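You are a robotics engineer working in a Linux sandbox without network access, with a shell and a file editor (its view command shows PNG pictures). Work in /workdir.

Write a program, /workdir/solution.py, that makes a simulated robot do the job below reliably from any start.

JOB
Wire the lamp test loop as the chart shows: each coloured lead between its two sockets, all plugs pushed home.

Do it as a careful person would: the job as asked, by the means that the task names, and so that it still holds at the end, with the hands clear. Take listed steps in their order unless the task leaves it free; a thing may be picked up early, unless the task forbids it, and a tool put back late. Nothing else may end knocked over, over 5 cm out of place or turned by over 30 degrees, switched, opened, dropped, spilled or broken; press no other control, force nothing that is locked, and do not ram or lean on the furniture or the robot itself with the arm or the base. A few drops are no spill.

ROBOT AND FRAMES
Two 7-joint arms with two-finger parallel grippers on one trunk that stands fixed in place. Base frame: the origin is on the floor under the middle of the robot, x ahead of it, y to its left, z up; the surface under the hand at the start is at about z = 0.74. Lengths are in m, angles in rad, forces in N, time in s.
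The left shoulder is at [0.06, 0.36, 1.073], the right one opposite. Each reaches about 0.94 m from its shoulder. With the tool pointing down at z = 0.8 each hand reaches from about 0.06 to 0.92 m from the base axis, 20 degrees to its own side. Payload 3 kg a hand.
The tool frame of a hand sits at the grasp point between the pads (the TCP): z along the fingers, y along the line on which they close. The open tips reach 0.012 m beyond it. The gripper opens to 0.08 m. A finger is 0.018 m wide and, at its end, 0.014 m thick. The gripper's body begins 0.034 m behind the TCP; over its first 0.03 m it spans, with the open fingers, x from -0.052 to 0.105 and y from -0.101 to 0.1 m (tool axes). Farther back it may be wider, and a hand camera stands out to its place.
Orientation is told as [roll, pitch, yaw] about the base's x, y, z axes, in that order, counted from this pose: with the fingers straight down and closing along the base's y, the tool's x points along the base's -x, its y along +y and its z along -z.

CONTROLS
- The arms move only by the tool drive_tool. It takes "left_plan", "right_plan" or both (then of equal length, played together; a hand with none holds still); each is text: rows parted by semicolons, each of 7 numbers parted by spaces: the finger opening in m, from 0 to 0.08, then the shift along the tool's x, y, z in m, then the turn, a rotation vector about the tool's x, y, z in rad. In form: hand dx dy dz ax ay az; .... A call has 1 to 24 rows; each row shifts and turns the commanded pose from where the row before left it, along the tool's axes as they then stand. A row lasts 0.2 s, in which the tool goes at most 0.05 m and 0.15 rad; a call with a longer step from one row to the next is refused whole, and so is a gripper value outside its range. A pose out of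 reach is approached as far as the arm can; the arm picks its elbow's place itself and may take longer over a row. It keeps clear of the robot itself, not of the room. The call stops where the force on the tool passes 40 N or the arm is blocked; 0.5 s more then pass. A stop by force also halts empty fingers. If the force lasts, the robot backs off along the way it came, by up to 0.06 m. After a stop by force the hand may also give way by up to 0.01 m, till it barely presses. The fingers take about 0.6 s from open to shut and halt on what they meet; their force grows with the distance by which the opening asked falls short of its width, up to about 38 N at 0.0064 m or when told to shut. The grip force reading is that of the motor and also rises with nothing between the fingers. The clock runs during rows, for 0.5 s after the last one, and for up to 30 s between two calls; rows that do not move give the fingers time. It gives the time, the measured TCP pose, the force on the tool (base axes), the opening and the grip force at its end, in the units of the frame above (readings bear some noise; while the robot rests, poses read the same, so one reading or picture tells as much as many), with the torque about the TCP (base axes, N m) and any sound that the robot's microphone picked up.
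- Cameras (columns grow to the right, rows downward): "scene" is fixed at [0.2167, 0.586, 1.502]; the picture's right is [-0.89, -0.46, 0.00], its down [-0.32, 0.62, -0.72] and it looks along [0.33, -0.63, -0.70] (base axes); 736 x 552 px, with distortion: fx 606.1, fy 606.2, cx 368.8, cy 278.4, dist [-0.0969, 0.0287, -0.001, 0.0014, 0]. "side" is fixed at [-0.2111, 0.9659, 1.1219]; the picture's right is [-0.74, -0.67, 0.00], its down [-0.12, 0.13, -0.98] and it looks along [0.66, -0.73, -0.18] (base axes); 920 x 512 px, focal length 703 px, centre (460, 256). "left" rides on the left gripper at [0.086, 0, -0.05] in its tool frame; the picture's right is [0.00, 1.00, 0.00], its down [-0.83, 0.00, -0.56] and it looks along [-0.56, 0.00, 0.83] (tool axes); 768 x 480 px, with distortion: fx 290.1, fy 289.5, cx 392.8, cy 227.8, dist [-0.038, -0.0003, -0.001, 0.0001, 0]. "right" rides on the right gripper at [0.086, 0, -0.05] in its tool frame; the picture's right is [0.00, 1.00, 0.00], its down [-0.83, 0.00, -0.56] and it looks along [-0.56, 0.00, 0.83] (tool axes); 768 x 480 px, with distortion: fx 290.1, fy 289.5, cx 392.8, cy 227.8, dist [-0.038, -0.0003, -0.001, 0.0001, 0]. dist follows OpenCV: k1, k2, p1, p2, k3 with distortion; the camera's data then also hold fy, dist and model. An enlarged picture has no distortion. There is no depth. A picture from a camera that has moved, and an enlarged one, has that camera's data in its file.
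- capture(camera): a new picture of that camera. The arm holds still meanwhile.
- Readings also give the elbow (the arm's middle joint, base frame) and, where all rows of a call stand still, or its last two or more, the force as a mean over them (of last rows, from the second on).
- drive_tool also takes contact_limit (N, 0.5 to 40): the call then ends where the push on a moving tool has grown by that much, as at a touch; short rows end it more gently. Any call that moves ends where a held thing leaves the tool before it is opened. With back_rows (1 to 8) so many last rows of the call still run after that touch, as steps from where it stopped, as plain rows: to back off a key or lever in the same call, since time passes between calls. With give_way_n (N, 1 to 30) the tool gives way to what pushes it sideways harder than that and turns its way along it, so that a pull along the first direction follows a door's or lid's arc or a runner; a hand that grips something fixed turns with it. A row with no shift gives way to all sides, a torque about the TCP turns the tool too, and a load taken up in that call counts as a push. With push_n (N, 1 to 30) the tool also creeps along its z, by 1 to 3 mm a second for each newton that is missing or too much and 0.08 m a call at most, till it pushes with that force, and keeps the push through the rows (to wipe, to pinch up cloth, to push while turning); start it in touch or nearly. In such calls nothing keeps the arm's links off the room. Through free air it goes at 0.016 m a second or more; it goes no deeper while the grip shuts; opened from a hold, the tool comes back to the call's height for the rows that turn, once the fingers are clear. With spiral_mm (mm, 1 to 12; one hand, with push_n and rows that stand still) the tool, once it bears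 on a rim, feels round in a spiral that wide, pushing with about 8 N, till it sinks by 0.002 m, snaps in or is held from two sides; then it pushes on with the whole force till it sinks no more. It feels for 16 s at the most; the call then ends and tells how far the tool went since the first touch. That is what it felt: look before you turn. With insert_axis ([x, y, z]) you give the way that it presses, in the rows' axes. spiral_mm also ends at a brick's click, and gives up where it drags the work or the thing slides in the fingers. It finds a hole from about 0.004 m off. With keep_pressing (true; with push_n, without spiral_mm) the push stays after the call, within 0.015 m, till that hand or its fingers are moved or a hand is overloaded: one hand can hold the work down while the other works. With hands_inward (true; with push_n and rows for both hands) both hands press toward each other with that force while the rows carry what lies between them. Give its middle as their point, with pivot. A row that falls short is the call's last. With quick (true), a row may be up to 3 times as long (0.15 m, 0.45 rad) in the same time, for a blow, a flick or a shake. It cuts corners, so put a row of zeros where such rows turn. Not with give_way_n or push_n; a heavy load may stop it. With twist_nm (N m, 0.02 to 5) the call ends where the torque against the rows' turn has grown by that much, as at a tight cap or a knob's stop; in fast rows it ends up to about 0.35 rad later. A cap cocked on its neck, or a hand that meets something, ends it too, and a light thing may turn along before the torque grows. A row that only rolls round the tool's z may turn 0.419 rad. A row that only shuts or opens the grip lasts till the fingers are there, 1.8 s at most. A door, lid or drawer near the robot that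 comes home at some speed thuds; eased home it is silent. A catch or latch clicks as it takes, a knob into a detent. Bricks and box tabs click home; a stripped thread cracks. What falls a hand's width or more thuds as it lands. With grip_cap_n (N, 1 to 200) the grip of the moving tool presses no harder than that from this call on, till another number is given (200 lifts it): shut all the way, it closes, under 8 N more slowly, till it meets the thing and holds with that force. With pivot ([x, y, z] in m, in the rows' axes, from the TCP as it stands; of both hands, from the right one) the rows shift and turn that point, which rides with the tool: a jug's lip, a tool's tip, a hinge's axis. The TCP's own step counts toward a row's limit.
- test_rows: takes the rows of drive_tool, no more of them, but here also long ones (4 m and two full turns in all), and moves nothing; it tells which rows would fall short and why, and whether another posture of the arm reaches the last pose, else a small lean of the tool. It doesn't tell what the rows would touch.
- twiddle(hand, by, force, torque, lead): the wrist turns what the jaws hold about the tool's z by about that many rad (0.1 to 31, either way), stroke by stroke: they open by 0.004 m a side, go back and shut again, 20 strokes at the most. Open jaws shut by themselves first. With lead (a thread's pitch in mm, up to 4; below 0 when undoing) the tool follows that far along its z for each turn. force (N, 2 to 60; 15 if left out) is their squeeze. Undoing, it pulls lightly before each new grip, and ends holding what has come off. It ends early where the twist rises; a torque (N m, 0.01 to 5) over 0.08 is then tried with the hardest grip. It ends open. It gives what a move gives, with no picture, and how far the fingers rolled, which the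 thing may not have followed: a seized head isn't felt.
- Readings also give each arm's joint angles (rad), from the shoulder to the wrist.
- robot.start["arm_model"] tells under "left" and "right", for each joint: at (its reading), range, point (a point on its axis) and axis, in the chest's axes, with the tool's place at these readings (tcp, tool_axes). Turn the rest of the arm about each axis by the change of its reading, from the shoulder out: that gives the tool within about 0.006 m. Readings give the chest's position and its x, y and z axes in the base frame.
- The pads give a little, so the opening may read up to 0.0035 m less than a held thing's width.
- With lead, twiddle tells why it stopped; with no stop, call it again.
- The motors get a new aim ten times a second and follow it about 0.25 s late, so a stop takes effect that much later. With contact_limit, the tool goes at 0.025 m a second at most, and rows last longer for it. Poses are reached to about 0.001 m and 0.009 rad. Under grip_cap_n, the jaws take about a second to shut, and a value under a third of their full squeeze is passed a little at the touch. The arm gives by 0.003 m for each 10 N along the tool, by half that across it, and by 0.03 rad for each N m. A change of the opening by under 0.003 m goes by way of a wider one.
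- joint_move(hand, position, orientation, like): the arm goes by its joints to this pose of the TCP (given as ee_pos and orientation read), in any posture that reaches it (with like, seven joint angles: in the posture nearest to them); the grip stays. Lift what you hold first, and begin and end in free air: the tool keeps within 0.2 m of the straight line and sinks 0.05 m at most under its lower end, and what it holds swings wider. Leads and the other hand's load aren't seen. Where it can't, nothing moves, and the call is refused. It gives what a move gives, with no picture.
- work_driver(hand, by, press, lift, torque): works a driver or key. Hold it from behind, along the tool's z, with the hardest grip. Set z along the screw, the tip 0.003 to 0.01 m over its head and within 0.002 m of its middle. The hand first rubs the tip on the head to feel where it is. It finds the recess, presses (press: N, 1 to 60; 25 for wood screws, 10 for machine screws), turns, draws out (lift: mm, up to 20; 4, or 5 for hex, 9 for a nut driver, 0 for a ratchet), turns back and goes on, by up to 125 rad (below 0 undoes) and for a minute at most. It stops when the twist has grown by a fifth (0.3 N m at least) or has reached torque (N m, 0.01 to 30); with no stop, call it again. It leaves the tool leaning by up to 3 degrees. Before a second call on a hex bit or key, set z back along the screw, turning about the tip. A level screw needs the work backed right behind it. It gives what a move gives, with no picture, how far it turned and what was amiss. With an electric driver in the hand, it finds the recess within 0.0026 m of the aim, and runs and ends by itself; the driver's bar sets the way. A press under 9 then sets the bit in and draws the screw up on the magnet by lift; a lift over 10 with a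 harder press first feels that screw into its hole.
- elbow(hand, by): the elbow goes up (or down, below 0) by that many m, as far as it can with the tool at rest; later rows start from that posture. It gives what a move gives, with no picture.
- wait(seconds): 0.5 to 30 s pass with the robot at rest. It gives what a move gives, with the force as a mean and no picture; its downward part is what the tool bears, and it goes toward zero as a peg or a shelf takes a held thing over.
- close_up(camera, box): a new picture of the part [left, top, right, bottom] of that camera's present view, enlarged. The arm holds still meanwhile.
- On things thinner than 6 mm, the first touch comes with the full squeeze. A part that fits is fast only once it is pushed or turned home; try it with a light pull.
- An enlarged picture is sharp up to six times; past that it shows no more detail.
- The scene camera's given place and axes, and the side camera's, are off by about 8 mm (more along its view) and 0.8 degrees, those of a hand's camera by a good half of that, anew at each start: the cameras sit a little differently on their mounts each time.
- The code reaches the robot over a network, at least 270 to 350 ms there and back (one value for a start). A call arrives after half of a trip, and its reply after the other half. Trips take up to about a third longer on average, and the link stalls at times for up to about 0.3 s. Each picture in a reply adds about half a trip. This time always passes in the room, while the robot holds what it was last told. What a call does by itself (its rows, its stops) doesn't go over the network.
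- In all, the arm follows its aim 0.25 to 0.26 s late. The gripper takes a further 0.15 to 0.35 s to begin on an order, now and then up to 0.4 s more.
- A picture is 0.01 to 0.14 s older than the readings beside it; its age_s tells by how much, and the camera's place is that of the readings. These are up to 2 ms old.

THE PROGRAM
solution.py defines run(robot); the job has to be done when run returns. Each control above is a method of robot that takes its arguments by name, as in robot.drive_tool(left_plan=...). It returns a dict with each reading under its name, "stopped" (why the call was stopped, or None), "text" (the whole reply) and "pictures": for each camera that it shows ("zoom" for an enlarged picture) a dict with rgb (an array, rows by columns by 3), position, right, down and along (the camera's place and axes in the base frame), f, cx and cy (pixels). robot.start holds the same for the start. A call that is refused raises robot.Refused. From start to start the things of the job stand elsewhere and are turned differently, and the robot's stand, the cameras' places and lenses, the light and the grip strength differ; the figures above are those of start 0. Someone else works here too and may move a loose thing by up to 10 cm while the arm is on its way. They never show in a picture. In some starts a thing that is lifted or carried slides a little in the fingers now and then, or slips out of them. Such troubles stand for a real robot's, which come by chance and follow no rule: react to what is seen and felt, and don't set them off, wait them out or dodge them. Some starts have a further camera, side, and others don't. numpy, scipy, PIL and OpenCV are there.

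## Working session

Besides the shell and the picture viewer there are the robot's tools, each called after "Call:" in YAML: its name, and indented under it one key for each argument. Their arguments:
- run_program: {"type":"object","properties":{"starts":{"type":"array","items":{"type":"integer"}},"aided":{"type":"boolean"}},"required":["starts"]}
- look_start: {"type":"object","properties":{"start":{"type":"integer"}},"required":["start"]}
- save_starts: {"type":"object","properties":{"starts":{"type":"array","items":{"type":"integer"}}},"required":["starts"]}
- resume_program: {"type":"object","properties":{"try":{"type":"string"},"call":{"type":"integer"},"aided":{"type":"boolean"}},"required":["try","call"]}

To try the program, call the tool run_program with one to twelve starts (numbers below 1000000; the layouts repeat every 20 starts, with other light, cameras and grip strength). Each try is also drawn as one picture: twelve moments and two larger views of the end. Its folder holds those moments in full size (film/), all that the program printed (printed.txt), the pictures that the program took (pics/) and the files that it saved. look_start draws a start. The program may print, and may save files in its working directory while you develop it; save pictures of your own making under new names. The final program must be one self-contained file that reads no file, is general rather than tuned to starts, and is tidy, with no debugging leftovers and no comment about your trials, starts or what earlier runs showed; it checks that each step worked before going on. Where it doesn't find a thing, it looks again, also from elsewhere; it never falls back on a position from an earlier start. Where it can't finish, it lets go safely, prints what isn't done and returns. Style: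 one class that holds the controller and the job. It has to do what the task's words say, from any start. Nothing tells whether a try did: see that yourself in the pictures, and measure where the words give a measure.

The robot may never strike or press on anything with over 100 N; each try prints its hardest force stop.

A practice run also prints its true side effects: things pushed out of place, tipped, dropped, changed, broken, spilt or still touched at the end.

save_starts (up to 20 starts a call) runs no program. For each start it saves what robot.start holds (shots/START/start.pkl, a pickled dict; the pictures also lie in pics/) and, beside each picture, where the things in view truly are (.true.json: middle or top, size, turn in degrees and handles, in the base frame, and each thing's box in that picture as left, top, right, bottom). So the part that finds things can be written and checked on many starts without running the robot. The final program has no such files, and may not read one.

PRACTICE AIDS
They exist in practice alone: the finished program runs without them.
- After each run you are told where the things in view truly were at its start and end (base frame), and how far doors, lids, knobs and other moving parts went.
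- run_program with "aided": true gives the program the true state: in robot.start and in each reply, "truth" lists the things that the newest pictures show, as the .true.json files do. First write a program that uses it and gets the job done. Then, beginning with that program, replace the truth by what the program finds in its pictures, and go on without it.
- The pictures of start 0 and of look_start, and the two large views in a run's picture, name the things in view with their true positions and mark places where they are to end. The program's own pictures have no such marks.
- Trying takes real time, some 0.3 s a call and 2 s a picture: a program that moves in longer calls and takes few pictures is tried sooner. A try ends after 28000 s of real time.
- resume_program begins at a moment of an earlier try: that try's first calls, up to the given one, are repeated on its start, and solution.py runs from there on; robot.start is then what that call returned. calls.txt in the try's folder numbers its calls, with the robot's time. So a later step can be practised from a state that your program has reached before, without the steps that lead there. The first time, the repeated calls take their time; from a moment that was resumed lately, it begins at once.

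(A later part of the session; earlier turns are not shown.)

View /workdir/tmp/m.png

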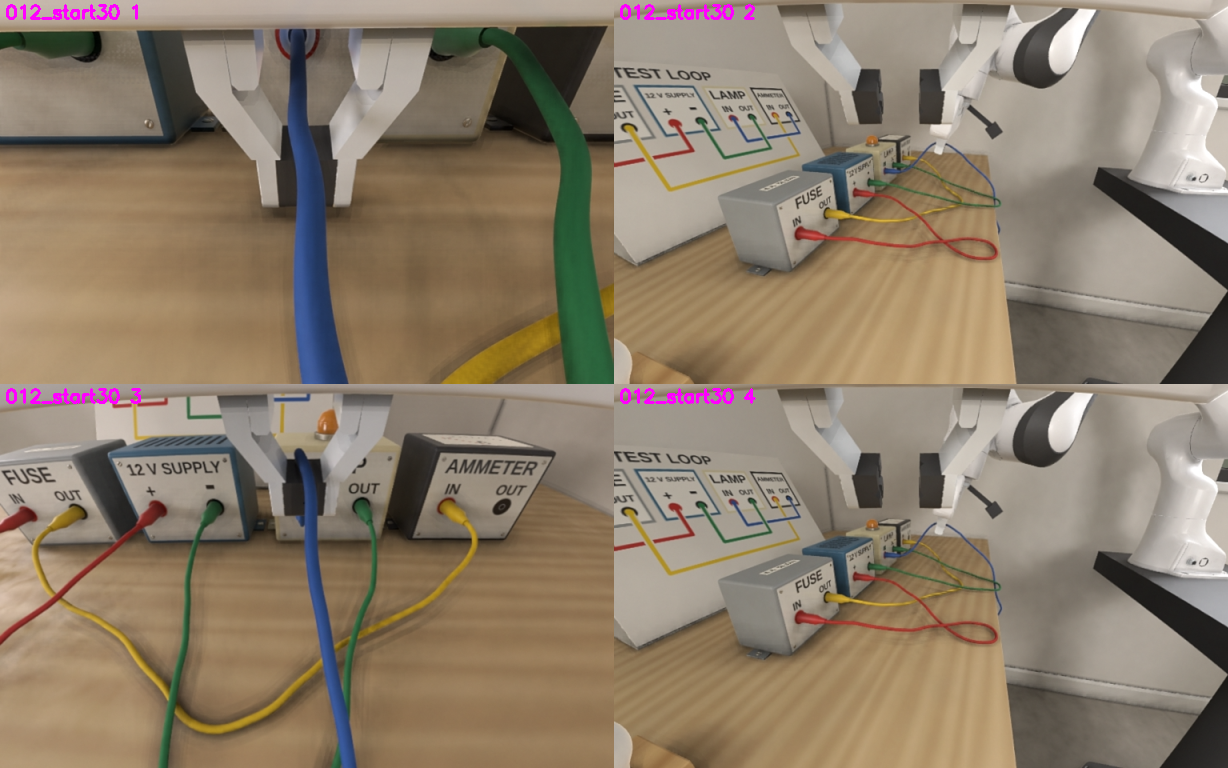

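```bash
cd /workdir && ls && wc -l src/*.py *.py && cat src/a_geometry.py
```

```text
base.py
build.sh
core.py
devtail.py
last.sh
lib.py
mkresume.py
mont.py
pics
runs
shots
show.py
solution.py
src
start0
steps.py
t1.py
t2.py
t3.py
t4.py
t5.py
t6.py
t7.py
tail_collect.py
tail_dev.py
tail_x.py
tmp
vis.py
   317 src/a_geometry.py
   125 src/c_leads.py
   180 src/d_control.py
   294 src/e_job.py
    39 base.py
   916 core.py
    33 devtail.py
    39 lib.py
    20 mkresume.py
    15 mont.py
    12 show.py
   971 solution.py
    23 steps.py
    37 t1.py
    20 t2.py
    33 t3.py
    12 t4.py
    14 t5.py
    12 t6.py
    25 t7.py
     8 tail_collect.py
    18 tail_dev.py
    12 tail_x.py
    45 vis.py
  3220 total
"""Wire the lamp test loop: read the chart, then plug each lead into its two sockets."""
from itertools import product
from types import SimpleNamespace

import cv2
import numpy as np
from scipy.ndimage import map_coordinates
from scipy.optimize import least_squares
from scipy.spatial.transform import Rotation

SIDE = {"left": 1, "right": -1}
OTHER = {"left": "right", "right": "left"}
COLOURS = ("red", "yellow", "green", "blue")
LEAD_TINTS = np.array([[0.70, -0.30, -0.40], [0.50, 0.31, -0.81],
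                       [-0.28, 0.34, -0.06], [-0.38, -0.05, 0.43]])
EX, EY, EZ = np.eye(3)
DEG = np.pi / 180
FINGERS_DOWN = np.diag([-1.0, 1.0, -1.0])
TABLE = 0.74
WIDE = 0.08

SOCKET_COUNT = 2 * len(COLOURS)
DISC_RADIUS = 0.009
BOX_HEIGHT = 0.095
BOX_FITTINGS_HEIGHT = 0.13
CABLE_RADIUS = 0.002
LEAD_LENGTH = 0.5
CELL = 0.001
CABLE_STEP = 0.005

# A plug's outline: distances behind the pin's tip, and the radius there.
PIN, COLLAR_END, BARREL_END, PLUG_LENGTH = 0.0175, 0.023, 0.043, 0.0565
COLLAR_RADIUS, BARREL_RADIUS = 0.007, 0.0065
PLUG_STATIONS = (PIN, COLLAR_END, 0.025, BARREL_END, 0.0486, PLUG_LENGTH)
PLUG_RADII = (COLLAR_RADIUS, COLLAR_RADIUS, 0.0063, BARREL_RADIUS, 0.0037, 0.0027)
GRIP_STATION = 0.036

CARRY_HEIGHT = 0.13
# The corners of a hand's body, wrist and camera in its tool frame.
HAND_OUTLINE = np.array(
    [(x, y, -0.034) for x in (-0.019, 0.019) for y in np.linspace(-0.102, 0.102, 13)]
    + [(x, y, -0.07) for x in (-0.026, 0.026) for y in (-0.102, 0.102)]
    + [(-0.052, y, -0.0435) for y in np.linspace(-0.04, 0.04, 5)]
    + [(x, y, -0.038) for x in (0.07, 0.105) for y in (-0.025, 0.0, 0.025)])


# ---------------------------------------------------------------- poses and arms

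def pose(position, yaw=0.0, lean=0.0):
    """A tool pose as (x, y, z, yaw, lean); a positive lean points the fingers forward."""
    return np.array([*position, yaw, lean], float)


def tool_axes(p):
    cy, sy, cl, sl = np.cos(p[3]), np.sin(p[3]), np.cos(p[4]), np.sin(p[4])
    return np.array([[-cy * cl, -sy, cy * sl], [-sy * cl, cy, sy * sl], [-sl, 0.0, -cl]])


def shifted(p, shift):
    return p + np.array([*shift, 0.0, 0.0])


def at_height(p, height):
    return pose((p[0], p[1], TABLE + height), p[3], p[4])


def touch_height(lean):
    """The TCP's height over the table when the fingertips touch it."""
    return 0.0125 * np.cos(lean) + 0.008 * abs(np.sin(lean))


def heading(angle):
    return np.stack([np.cos(angle), np.sin(angle)], -1)


def angle_of(vector):
    return np.arctan2(vector[..., 1], vector[..., 0])


def wrapped(angle):
    return (angle + np.pi) % (2 * np.pi) - np.pi


def rotation_between(a, b):
    """The rotation vector, in the axes a, that turns them into the axes b."""
    return Rotation.from_matrix(a.T @ b).as_rotvec()


def step_count(a, b, step, turn=0.13):
    lengths = np.linalg.norm(b[:3] - a[:3]) / step, np.linalg.norm(b[3:] - a[3:]) / turn
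    return max(1, int(np.ceil(max(lengths))))


def forward(arm, joints):
    """Joint places, Jacobian, TCP and tool axes of an arm at these joint angles."""
    turn, shift = np.eye(3), arm.origin
    points, axes = np.empty((7, 3)), np.empty((7, 3))
    turns = Rotation.from_rotvec(arm.axes * (joints - arm.at)[:, None]).as_matrix()
    for i in range(7):
        points[i], axes[i] = turn @ arm.points[i] + shift, turn @ arm.axes[i]
        turn = turn @ turns[i]
        shift = points[i] - turn @ arm.points[i]
    tcp = turn @ arm.tcp + shift
    return points, np.vstack([np.cross(axes, tcp - points).T, axes.T]), tcp, turn @ arm.tool


def pose_error(p, tcp, axes):
    return np.r_[p[:3] - tcp, axes @ rotation_between(axes, tool_axes(p))]


def posture(arm, p):
    """Joint angles for a pose with the elbow up and clear of the joints' limits, or None."""
    bearing = angle_of(p[:2] - arm.points[0, :2])
    joints = np.array([-arm.side * bearing, 0.3, 0.0, 1.8, 0.0, 1.0, arm.side * (p[3] - bearing)])
    for _ in range(25):
        points, jacobian, tcp, axes = forward(arm, joints)
        error = pose_error(p, tcp, axes)
        excess = joints - np.clip(joints, arm.limits[:, 0] + 0.1, arm.limits[:, 1] - 0.1)
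        weights = np.where(excess, 0.03, [0, 0, 0.006, 0, 0.002, 0, 0])
        rows = [jacobian, np.diag(weights)]
        wishes = [error, -weights * np.where(excess, excess, joints)]
        outward = points[3, 1] - points[0, 1]
        if arm.side * outward > 0:
            rows.append(0.1 * np.cross(jacobian[3:].T, points[3] - points)[:, 1] * (np.arange(7) < 3))
            wishes.append([-0.1 * outward])
        change = np.linalg.lstsq(np.vstack(rows), np.concatenate(wishes), rcond=None)[0]
        if np.abs(change).max() < 0.05 and np.abs(error).max() < 0.002:
            break
        joints = joints + change * min(0.9, 0.5 / np.abs(change).max())
    return joints if np.abs(error).max() < 0.004 and is_easy(arm, joints, points) else None


def is_easy(arm, joints, points):
    """Whether the arm is off its limits, not stretched, and has its elbow in."""
    return (np.all(np.abs(joints - arm.limits.mean(1)) < np.ptp(arm.limits, axis=1) / 2 - 0.03)
            and joints[3] > 0.85 and arm.side * (points[3, 1] - points[0, 1]) < 0.025)


def can_follow(arm, joints, path):
    """Whether the arm stays at ease along these poses while its joints move as little as they can."""
    for a, b in zip(path, path[1:]):
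        for p in np.linspace(a, b, step_count(a, b, 0.04) + 1)[1:]:
            for _ in range(3):
                points, jacobian, tcp, axes = forward(arm, joints)
                error = pose_error(p, tcp, axes)
                joints = joints + np.linalg.lstsq(jacobian, error, rcond=None)[0]
            if np.abs(error).max() > 0.002 or not is_easy(arm, joints, points):
                return False
    return True


# ---------------------------------------------------------------- cameras

def make_view(picture, mount):
    """A picture with its camera, corrected by the mount's shift and turn."""
    u, _, vt = np.linalg.svd(np.array([picture["right"], picture["down"], picture["along"]]).T)
    axes = u @ vt
    return SimpleNamespace(
        picture=picture,
        position=np.array(picture["position"]) + axes @ mount[:3],
        axes=axes @ Rotation.from_rotvec(mount[3:]).as_matrix(),
        focal=np.array([picture["f"], picture.get("fy", picture["f"])]),
        centre=np.array([picture["cx"], picture["cy"]]),
        dist=np.array(picture.get("dist", np.zeros(5)), float))


def project(view, points):
    local = (np.asarray(points) - view.position) @ view.axes
    depth = np.maximum(local[..., 2], 1e-4)
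    x, y = local[..., 0] / depth, local[..., 1] / depth
    k1, k2, p1, p2 = view.dist[:4]
    r2 = np.minimum(x * x + y * y, 6.0)
    gain = 1 + k1 * r2 + k2 * r2 * r2
    bent = [x * gain + 2 * p1 * x * y + p2 * (r2 + 2 * x * x),
            y * gain + p1 * (r2 + 2 * y * y) + 2 * p2 * x * y]
    return np.stack(bent, -1) * view.focal + view.centre


def read_pixels(image, pixels):
    """An image's values at a two-dimensional array of (column, row) places; zero outside."""
    pixels = pixels.astype(np.float32)
    return cv2.remap(np.asarray(image, np.float32), pixels[..., 0], pixels[..., 1],
                     cv2.INTER_LINEAR)


def sample(view, points):
    return read_pixels(view.picture["rgb"], project(view, points))


def tint(rgb):
    """A colour apart from its brightness: the logarithms of its channels less their mean."""
    logs = np.log(np.asarray(rgb, np.float32) + 8)
    return logs - logs.mean(-1, keepdims=True)


def ramp(value, low, high):
    return np.clip((value - low) / (high - low), 0, 1)


def peaks(score, least, radius):
    """Rows and columns of the local maxima above a least score, the best first."""
    highest = cv2.dilate(score, np.ones((2 * radius + 1,) * 2, np.uint8))
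    found = np.argwhere((score >= highest) & (score > least))
    return found[np.argsort(-score[tuple(found.T)])]


# ---------------------------------------------------------------- sockets and chart

def disc_score(grey, radius):
    """How much each place looks like a dark disc of this radius on a light ground."""
    half = int(round(radius * 1.3))
    template = np.clip(np.hypot(*np.mgrid[-half:half + 1, -half:half + 1]) - radius + 0.5, 0, 1)
    score = cv2.matchTemplate(grey, template.astype(np.float32), cv2.TM_CCOEFF_NORMED)
    return np.pad(score, half)


def stands_in_pairs(places):
    """Whether these places along a line form evenly spaced pairs."""
    gaps = np.maximum(np.diff(places), 1)
    ratios = np.r_[gaps[1::2] / gaps[:-1:2], gaps[1::2] / gaps[2::2]]
    return ratios.min() > 1.05 and ratios.max() < 1.25 * ratios.min()


def disc_rows(view, slopes, radii, least):
    """Each row of eight discs ahead of a camera, as rays and colours from left to right.

    The colours are given relative to the light ground between the discs.
    """
    down, left = np.mgrid[slopes[0]:slopes[1]:0.0025, 1.6:-1.6:-0.0025]
    rays = np.stack([np.ones_like(down), left, -down], -1)
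    image = sample(view, view.position + rays)
    score = np.max([disc_score(image.min(-1), r) for r in np.geomspace(*radii, 9)], 0)
    found = peaks(score * image.any(-1), least, 8)[:60]
    found = found[np.argsort(found[:, 1])]
    smooth = cv2.blur(image, (3, 3))
    for i, first in enumerate(found):
        for last in found[i + SOCKET_COUNT - 1:]:
            slope = (last[0] - first[0]) / max(1, last[1] - first[1])
            on_line = np.abs(found[:, 0] - first[0] - slope * (found[:, 1] - first[1])) < 3
            row = found[on_line & (found[:, 1] >= first[1]) & (found[:, 1] <= last[1])]
            if len(row) == SOCKET_COUNT and stands_in_pairs(row[:, 1]):
                ground = np.median(smooth[tuple((row[::2] + row[1::2]).T // 2)], 0)
                yield rays[tuple(row.T)], tint(smooth[tuple(row.T)]) - tint(ground)


def socket_rays(view):
    """Directions from the camera to the row of red and black sockets, left to right, or None."""
    for rays, tints in disc_rows(view, (0.25, 1.25), (6, 18), 0.86):
        if np.all(np.abs(tints[::2, 0] - tints[1::2, 0]) > 0.25):
            return rays
    return None


def chart_colours(view):
    """The colour that the chart gives to each socket from left to right, or None."""
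    hues = LEAD_TINTS / np.linalg.norm(LEAD_TINTS, axis=1, keepdims=True)
    for _, tints in disc_rows(view, (-0.3, 0.6), (4, 12), 0.72):
        likeness = tints @ hues.T / np.linalg.norm(tints, axis=1, keepdims=True)
        names = [COLOURS[k] for k in likeness.argmax(1)]
        if likeness.max(1).min() > 0.8 and all(names.count(colour) == 2 for colour in COLOURS):
            return names
    return None


def crossing(origins, rays):
    """The point nearest to all of these lines."""
    across = [np.eye(3) - np.outer(r, r) / (r @ r) for r in rays]
    return np.linalg.solve(sum(across), sum(a @ o for a, o in zip(across, origins)))


def socket_pixel(view, guess, reach):
    """The pixel of the centre of the socket near this place, or None if it isn't wholly seen."""
    cell = 0.0005
    span = np.arange(-DISC_RADIUS * 1.3 - reach, DISC_RADIUS * 1.3 + reach, cell)
    grid = guess + span[None, :, None] * EY + span[:, None, None] * EZ
    score = disc_score(sample(view, grid)[..., 1], DISC_RADIUS / cell)
    if score.max() < 0.7:
        return None
    centre = grid[np.unravel_index(score.argmax(), score.shape)]
    spokes = np.c_[np.zeros(48), heading(np.arange(48) * np.pi / 24)]
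    radii = DISC_RADIUS * np.linspace(0.65, 1.3, 40)
    design = np.c_[spokes[:, 1:], np.ones(48)]
    for _ in range(2):
        profile = sample(view, centre + spokes[:, None] * radii[:, None])[..., 1]
        dark, light = np.median(profile[:, 0]), np.median(profile[:, -1])
        if light - dark < 10:
            return None
        inside = np.clip(2 * (light - profile) / (light - dark) - 0.5, 0, 1)
        rim = radii[0] + np.ptp(radii) * inside.mean(1)
        fit = np.linalg.lstsq(design, rim, rcond=None)[0]
        centre = centre + [0, fit[0], fit[1]]
    return project(view, centre) if np.abs(rim - design @ fit).max() < 0.0008 else None


def fit_sockets(shots, guesses):
    """Fit both cameras' mounts and the sockets' places to (hand, picture) pairs, or None."""
    def unpack(x):
        return dict(zip(SIDE, x[:12].reshape(2, 6))), x[12:].reshape(-1, 3)

    def residuals(x, seen):
        mounts, places = unpack(x)
        pixels = [project(make_view(picture, mounts[hand]), places) for hand, picture in shots]
        return np.concatenate([pixels[i][k] - pixel for i, k, pixel in seen] + [x[:12] * 20])

    x = np.r_[np.zeros(12), np.mean(list(guesses.values()), 0).ravel()]
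    for reach in (0.02, 0.006):
        mounts = unpack(x)[0]
        seen = [(i, k, socket_pixel(make_view(picture, mounts[hand]), place, reach))
                for i, (hand, picture) in enumerate(shots) for k, place in enumerate(guesses[hand])]
        seen = [sight for sight in seen if sight[2] is not None]
        fit = least_squares(residuals, x, args=(seen,), loss="soft_l1", f_scale=0.3, x_scale=0.01)
        x, guesses = fit.x, dict.fromkeys(SIDE, unpack(fit.x)[1])
    counts = np.bincount([k for _, k, _ in seen], minlength=SOCKET_COUNT)
    if counts.min() < 3 or np.percentile(np.abs(fit.fun), 80) > 0.5:
        return None
    return unpack(x)
```

```bash
cd /workdir && cat src/c_leads.py src/d_control.py
```

```text
# ---------------------------------------------------------------- leads on the table

def lead_masks(image, ground):
    """For each lead, how surely each pixel has its colour rather than the ground's or a grey."""
    def apart(tints):
        return tints - np.clip(tints @ ground / (ground @ ground + 1e-3), 0, 1)[..., None] * ground

    offset, masks = apart(tint(image)), {}
    length = np.linalg.norm(offset, axis=-1) + 1e-6
    for colour, lead in zip(COLOURS, apart(LEAD_TINTS)):
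        share = offset @ lead / (lead @ lead)
        likeness = share * np.linalg.norm(lead) / length
        masks[colour] = np.float32(ramp(share, 0.2, 0.5) * ramp(likeness, 0.75, 0.9))
    return masks


def table_map(view, low, high):
    """A view laid flat on the table between two corners; rows run along x, columns along y."""
    x, y = np.meshgrid(*(np.arange(a, b, CELL) for a, b in zip(low, high)), indexing="ij")
    grid = np.stack([x, y, np.full_like(x, TABLE + BARREL_RADIUS)], -1)
    image = sample(view, grid)
    seen = cv2.erode(np.uint8(image.any(-1)), np.ones((5, 5))) > 0
    ground = np.median(tint(image[seen]), 0) if seen.any() else np.zeros(3)
    bare = np.linalg.norm(tint(image) - ground, axis=-1) < 0.14
    return SimpleNamespace(origin=np.array(low), camera=view.position, seen=seen, bare=bare & seen,
                           masks={c: mask * seen for c, mask in lead_masks(image, ground).items()})


def map_values(image, origin, places):
    """A map's values at an array of (x, y) places."""
    cells = np.moveaxis((np.asarray(places) - origin) / CELL, -1, 0)
    return map_coordinates(image, cells, order=1)


def plug_template(camera, yaw):
    """Weights that match a lying plug; the camera's place is counted from the barrel's middle."""
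    half, fine = 36, 4
    around = heading(np.arange(16) * np.pi / 8)
    ring = around[:, :1] * [-np.sin(yaw), np.cos(yaw), 0] + around[:, 1:] * EZ
    rings = np.array([(GRIP_STATION - station) * np.r_[heading(yaw), 0] + radius * ring
                      for station, radius in zip(PLUG_STATIONS, PLUG_RADII)])
    flat = camera + (rings - camera) * camera[2] / (camera[2] - rings[..., 2:])
    corners = np.int32((flat[..., 1::-1] / CELL + half + 0.5) * fine)
    canvas = np.zeros(((2 * half + 1) * fine,) * 2, np.uint8)
    for pair in zip(corners, corners[1:]):
        cv2.fillConvexPoly(canvas, cv2.convexHull(np.vstack(pair)), 255)
    inside = np.float32(cv2.resize(canvas, None, fx=1 / fine, fy=1 / fine,
                                   interpolation=cv2.INTER_AREA))
    border = cv2.dilate(inside, cv2.getStructuringElement(cv2.MORPH_ELLIPSE, (9, 9))) - inside
    return inside / inside.sum() - 0.7 * border / border.sum()


def fit_plug(flat, colour, place):
    """The plug of this colour that best fits a map near a place."""
    span = np.arange(-46, 47) * CELL
    patch = map_values(flat.masks[colour], flat.origin,
                       place + np.stack(np.meshgrid(span, span, indexing="ij"), -1))
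    camera = flat.camera - [*place, TABLE + BARREL_RADIUS]

    def match(yaw):
        scores = cv2.matchTemplate(patch, plug_template(camera, yaw), cv2.TM_CCORR)
        cell = np.array(np.unravel_index(scores.argmax(), scores.shape))
        return SimpleNamespace(colour=colour, place=place + (cell - len(scores) // 2) * CELL,
                               yaw=wrapped(yaw), score=scores.max(),
                               slant=np.hypot(*camera[:2]) / camera[2])

    rough = max(map(match, np.arange(0, 360, 12) * DEG), key=lambda plug: plug.score)
    return max(map(match, rough.yaw + np.arange(-8, 9, 2) * DEG), key=lambda plug: plug.score)


def find_plugs(flats, colour):
    """The plugs of a colour that these maps show, the clearest first."""
    sightings = [fit_plug(flat, colour, flat.origin + cell * CELL) for flat in flats
                 for cell in peaks(cv2.GaussianBlur(flat.masks[colour], None, 5), 0.6, 7)[:8]]
    plugs = []
    for plug in sorted(sightings, key=lambda plug: 0.15 * plug.slant - plug.score):
        if plug.score > 0.62 and all(np.linalg.norm(plug.place - other.place) > 0.012
                                     for other in plugs):
            plugs.append(plug)
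    return plugs


def trace_cable(mask, origin, start, yaw):
    """Points, a step apart, along the cable that leaves a place in this direction."""
    ridge = cv2.GaussianBlur(mask, None, 1.5)
    turns = np.array([-21, -14, -7, 0, 7, 14, 21]) * DEG
    paths, yaws, scores, gaps = np.array([[start]]), np.array([yaw]), np.zeros(1), np.zeros(1)
    best, best_score = paths[0], 0.0
    for _ in range(int(LEAD_LENGTH / CABLE_STEP)):
        parents = np.repeat(np.arange(len(paths)), len(turns))
        turn = np.tile(turns, len(paths))
        yaws = yaws[parents] + turn
        ends = paths[parents, -1] + CABLE_STEP * heading(yaws)
        values = map_values(ridge, origin, ends)
        scores = scores[parents] + values - 0.25 - 2 * turn ** 2
        gaps = np.where(values < 0.25, gaps[parents] + 1, 0)
        order = [i for i in np.argsort(-scores) if gaps[i] < 7]
        if not order:
            break
        states = np.round(np.c_[ends / 0.002, yaws / (7 * DEG)])[order]
        keep = np.array(order)[np.sort(np.unique(states, axis=0, return_index=True)[1])[:40]]
        paths = np.concatenate([paths[parents[keep]], ends[keep, None]], 1)
        yaws, scores, gaps = yaws[keep], scores[keep], gaps[keep]
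        if scores[0] > best_score:
            best, best_score = paths[0], scores[0]
    return best


def front_edge(flats):
    """The x at which the table ends toward the robot, or at which the maps do."""
    seen = sum(flat.seen.sum(1) for flat in flats)
    share = sum(flat.bare.sum(1) for flat in flats) / np.maximum(seen, 1)
    return flats[0].origin[0] + CELL * np.cumsum(share - 0.5).argmin()


def trailed(place, start, goals, length):
    """Where a plug ends up when its cable, held that far off, is drawn from start to each goal."""
    places = np.tile(place, (len(goals), 1))
    for share in np.linspace(0, 1, 25):
        hands = start + share * (goals - start)
        spans = np.linalg.norm(places - hands, axis=1, keepdims=True)
        places = hands + (places - hands) * length / np.maximum(spans, length)
    return places


class Wiring:
    """The controller of both arms, and the wiring job."""

    def __init__(self, robot):
        self.robot = robot
        self.state = robot.start
        self.arms = {hand: self.arm_model(hand) for hand in SIDE}
        self.opening = {hand: WIDE for hand in SIDE}
        self.mounts = {hand: np.zeros(6) for hand in SIDE}
        self.aim = {hand: np.zeros(5) for hand in SIDE}
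        self.aim = {hand: self.measured(hand) for hand in SIDE}
        self.start_axes = {hand: self.measured_axes(hand) for hand in SIDE}
        self.sockets = self.face = self.middle = self.chart = self.table = None
        self.plugged = set()
        self.misses = []

    # ------------------------------------------------------------ readings

    def arm_model(self, hand):
        model = self.state["arm_model"][hand]
        chest = np.array(self.state["chest axes"])
        return SimpleNamespace(
            side=SIDE[hand], origin=np.array(self.state["chest position"]),
            at=np.array(model["at"]), limits=np.array(model["range"]),
            points=np.array(model["point"]) @ chest, axes=np.array(model["axis"]) @ chest,
            tcp=np.array(model["tcp"]) @ chest, tool=(np.array(model["tool_axes"]) @ chest).T)

    def joints(self, hand):
        return np.array(self.state[f"{hand}_joint angles"])

    def measured_axes(self, hand):
        turn = Rotation.from_euler("xyz", self.state[f"{hand}_orientation"])
        return turn.as_matrix() @ FINGERS_DOWN

    def measured(self, hand):
        _, pitch, yaw = self.state[f"{hand}_orientation"]
        aimed = self.aim[hand][3]
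        return pose(self.state[f"{hand}_ee_pos"], aimed + wrapped(yaw - aimed), -pitch)

    def look(self, hand):
        return make_view(self.robot.capture(camera=hand)["pictures"][hand], self.mounts[hand])

    def look_at(self, hand, point, zoom):
        """An enlarged view of a point from where the hand is."""
        start = self.robot.start
        local = (point - self.measured(hand)[:3]) @ self.measured_axes(hand)
        as_at_start = start[f"{hand}_ee_pos"] + self.start_axes[hand] @ local
        pixel = project(make_view(start["pictures"][hand], self.mounts[hand]), as_at_start)
        size = np.array(start["pictures"][hand]["rgb"].shape[1::-1])
        half = size / (2 * zoom)
        pixel = np.clip(pixel, half, size - half)
        box = [int(round(v)) for v in (*(pixel - half), *(pixel + half))]
        reply = self.robot.close_up(camera=hand, box=box)
        return make_view(reply["pictures"]["zoom"], self.mounts[hand])

    # ------------------------------------------------------------ motion

    def play(self, plans, **options):
        """Play rows (shift and turn) for one or both hands; False if the robot stopped early."""
        for first in range(0, len(next(iter(plans.values()))), 24):
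            texts = {
                f"{hand}_plan": "; ".join(
                    " ".join(f"{v:.6f}" for v in (self.opening[hand], *row))
                    for row in rows[first:first + 24])
                for hand, rows in plans.items()}
            self.state = self.robot.drive_tool(**texts, **options)
            if self.state["stopped"]:
                return False
        return True

    def move(self, paths, step=0.04, settle=0, **options):
        """Drive each given hand through its list of poses, all in step."""
        paths = {hand: [self.measured(hand), *path] for hand, path in paths.items()}
        counts = np.max([[step_count(a, b, step) for a, b in zip(path, path[1:])]
                         for path in paths.values()], 0)
        plans = {}
        for hand, path in paths.items():
            place, axes, rows = path[0][:3], self.measured_axes(hand), []
            for a, b, count in zip(path, path[1:], counts):
                for p in np.linspace(a, b, count + 1)[1:]:
                    rows.append([*((p[:3] - place) @ axes), *rotation_between(axes, tool_axes(p))])
                    place, axes = p[:3], tool_axes(p)
            plans[hand] = rows + [[0.0] * 6] * settle
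            self.aim[hand] = path[-1]
        return self.play(plans, **options)

    def nudge(self, hand, shift, step=0.004, settle=0, **options):
        """Shift the commanded pose by a vector given in the base frame."""
        count = max(1, int(np.ceil(np.linalg.norm(shift) / step)))
        row = [*(np.asarray(shift) @ self.measured_axes(hand) / count), 0.0, 0.0, 0.0]
        return self.play({hand: [row] * count + [[0.0] * 6] * settle}, **options)

    def set_fingers(self, hand, opening):
        self.opening[hand] = opening
        self.play({hand: [[0.0] * 6] * 2})
        return self.state[f"{hand}_width"]

    def swing(self, hand, p):
        """Go through free air to a pose, by the joints and into an easy posture."""
        joints = posture(self.arms[hand], p)
        if joints is None:
            return False
        if np.abs(joints - self.joints(hand)).max() > 0.01:
            try:
                self.state = self.robot.joint_move(
                    hand=hand, position=p[:3].tolist(), like=joints.tolist(),
                    orientation=[0.0, -float(p[4]), float(wrapped(p[3]))])
            except self.robot.Refused:
                return False
        self.aim[hand] = p
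        return np.linalg.norm(self.measured(hand)[:3] - p[:3]) < 0.01

    def side_by_side(self, x, y, height, yaw, lean):
        """Bring both hands, a safe way apart, to either side of a place, and look from there."""
        goals = {hand: pose((x, y + 0.19 * side, TABLE + height), yaw, lean)
                 for hand, side in SIDE.items()}
        for hand in sorted(SIDE, key=lambda h: SIDE[h] * (self.measured(OTHER[h]) - goals[h])[1]):
            self.swing(hand, goals[hand])
        return {hand: self.look(hand) for hand in SIDE}

    def park(self, hand):
        return self.swing(hand, pose((0.39, 0.36 * SIDE[hand], TABLE + 0.32)))

    # ------------------------------------------------------------ sockets and chart

    def sight_sockets(self, hand, shots):
        """Where one hand's uncalibrated camera puts the sockets, or None; adds to the shots."""
        self.park(OTHER[hand])
        origins, rays = [], []
        for x, y, height in ((0.43, 0.06, 0.24), (0.43, -0.06, 0.24), (0.40, 0.0, 0.29),
                             (0.52, 0.0, 0.24), (0.43, 0.16, 0.22), (0.46, 0.10, 0.28)):
            self.swing(hand, pose((x, y * SIDE[hand] - 0.02, TABLE + height), 0.0, 15 * DEG))
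            view = self.look(hand)
            row = socket_rays(view)
            if row is not None:
                shots.append((hand, view.picture))
                origins.append(view.position)
                rays.append(row)
            if len(rays) == 2:
                self.park(hand)
                return np.array([crossing(origins, pair) for pair in zip(*rays)])
        return None

    def find_sockets(self):
        """Find the row of sockets and calibrate both hand cameras on it."""
        shots = []
        guesses = {hand: self.sight_sockets(hand, shots) for hand in SIDE}
        found = [places for places in guesses.values() if places is not None]
        if not found:
            return False
        guesses = {hand: found[0] if places is None else places for hand, places in guesses.items()}
        x, y, _ = np.mean(found, (0, 1))
        for lift in (0.0, 0.02, 0.04):
            for back, aside, height, yaw, lean in (
                    (0.12, 0.02, 0.16, 45, 15), (0.07, 0.0, 0.13, 0, 22),
                    (0.12, 0.05, 0.16, -45, 15), (0.10, 0.03, 0.15, 0, -12)):
                views = self.side_by_side(x - back, y + aside, height + lift, yaw * DEG, lean * DEG)
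                shots += [(hand, view.picture) for hand, view in views.items()]
            fit = fit_sockets(shots, guesses)
            if fit:
                self.mounts, self.sockets = fit
                self.face, self.middle = self.sockets[:, 0].min(), self.sockets[:, 1].mean()
                return True
        return False

    def read_chart(self):
        """Read each socket's lead from the chart behind the boxes, until two views agree."""
        readings = []
        for aside, height, lean in ((-0.10, 0.27, 44), (0.19, 0.27, 44), (0.0, 0.31, 44),
                                    (0.24, 0.25, 50), (-0.05, 0.25, 50), (0.12, 0.31, 40)):
            y = np.clip(self.middle + aside, -0.14, 0.18)
            for view in self.side_by_side(self.face - 0.08, y, height, 0.0, lean * DEG).values():
                reading = chart_colours(view)
                if reading and reading in readings:
                    self.chart = reading
                    return True
                readings.append(reading)
        return False
```

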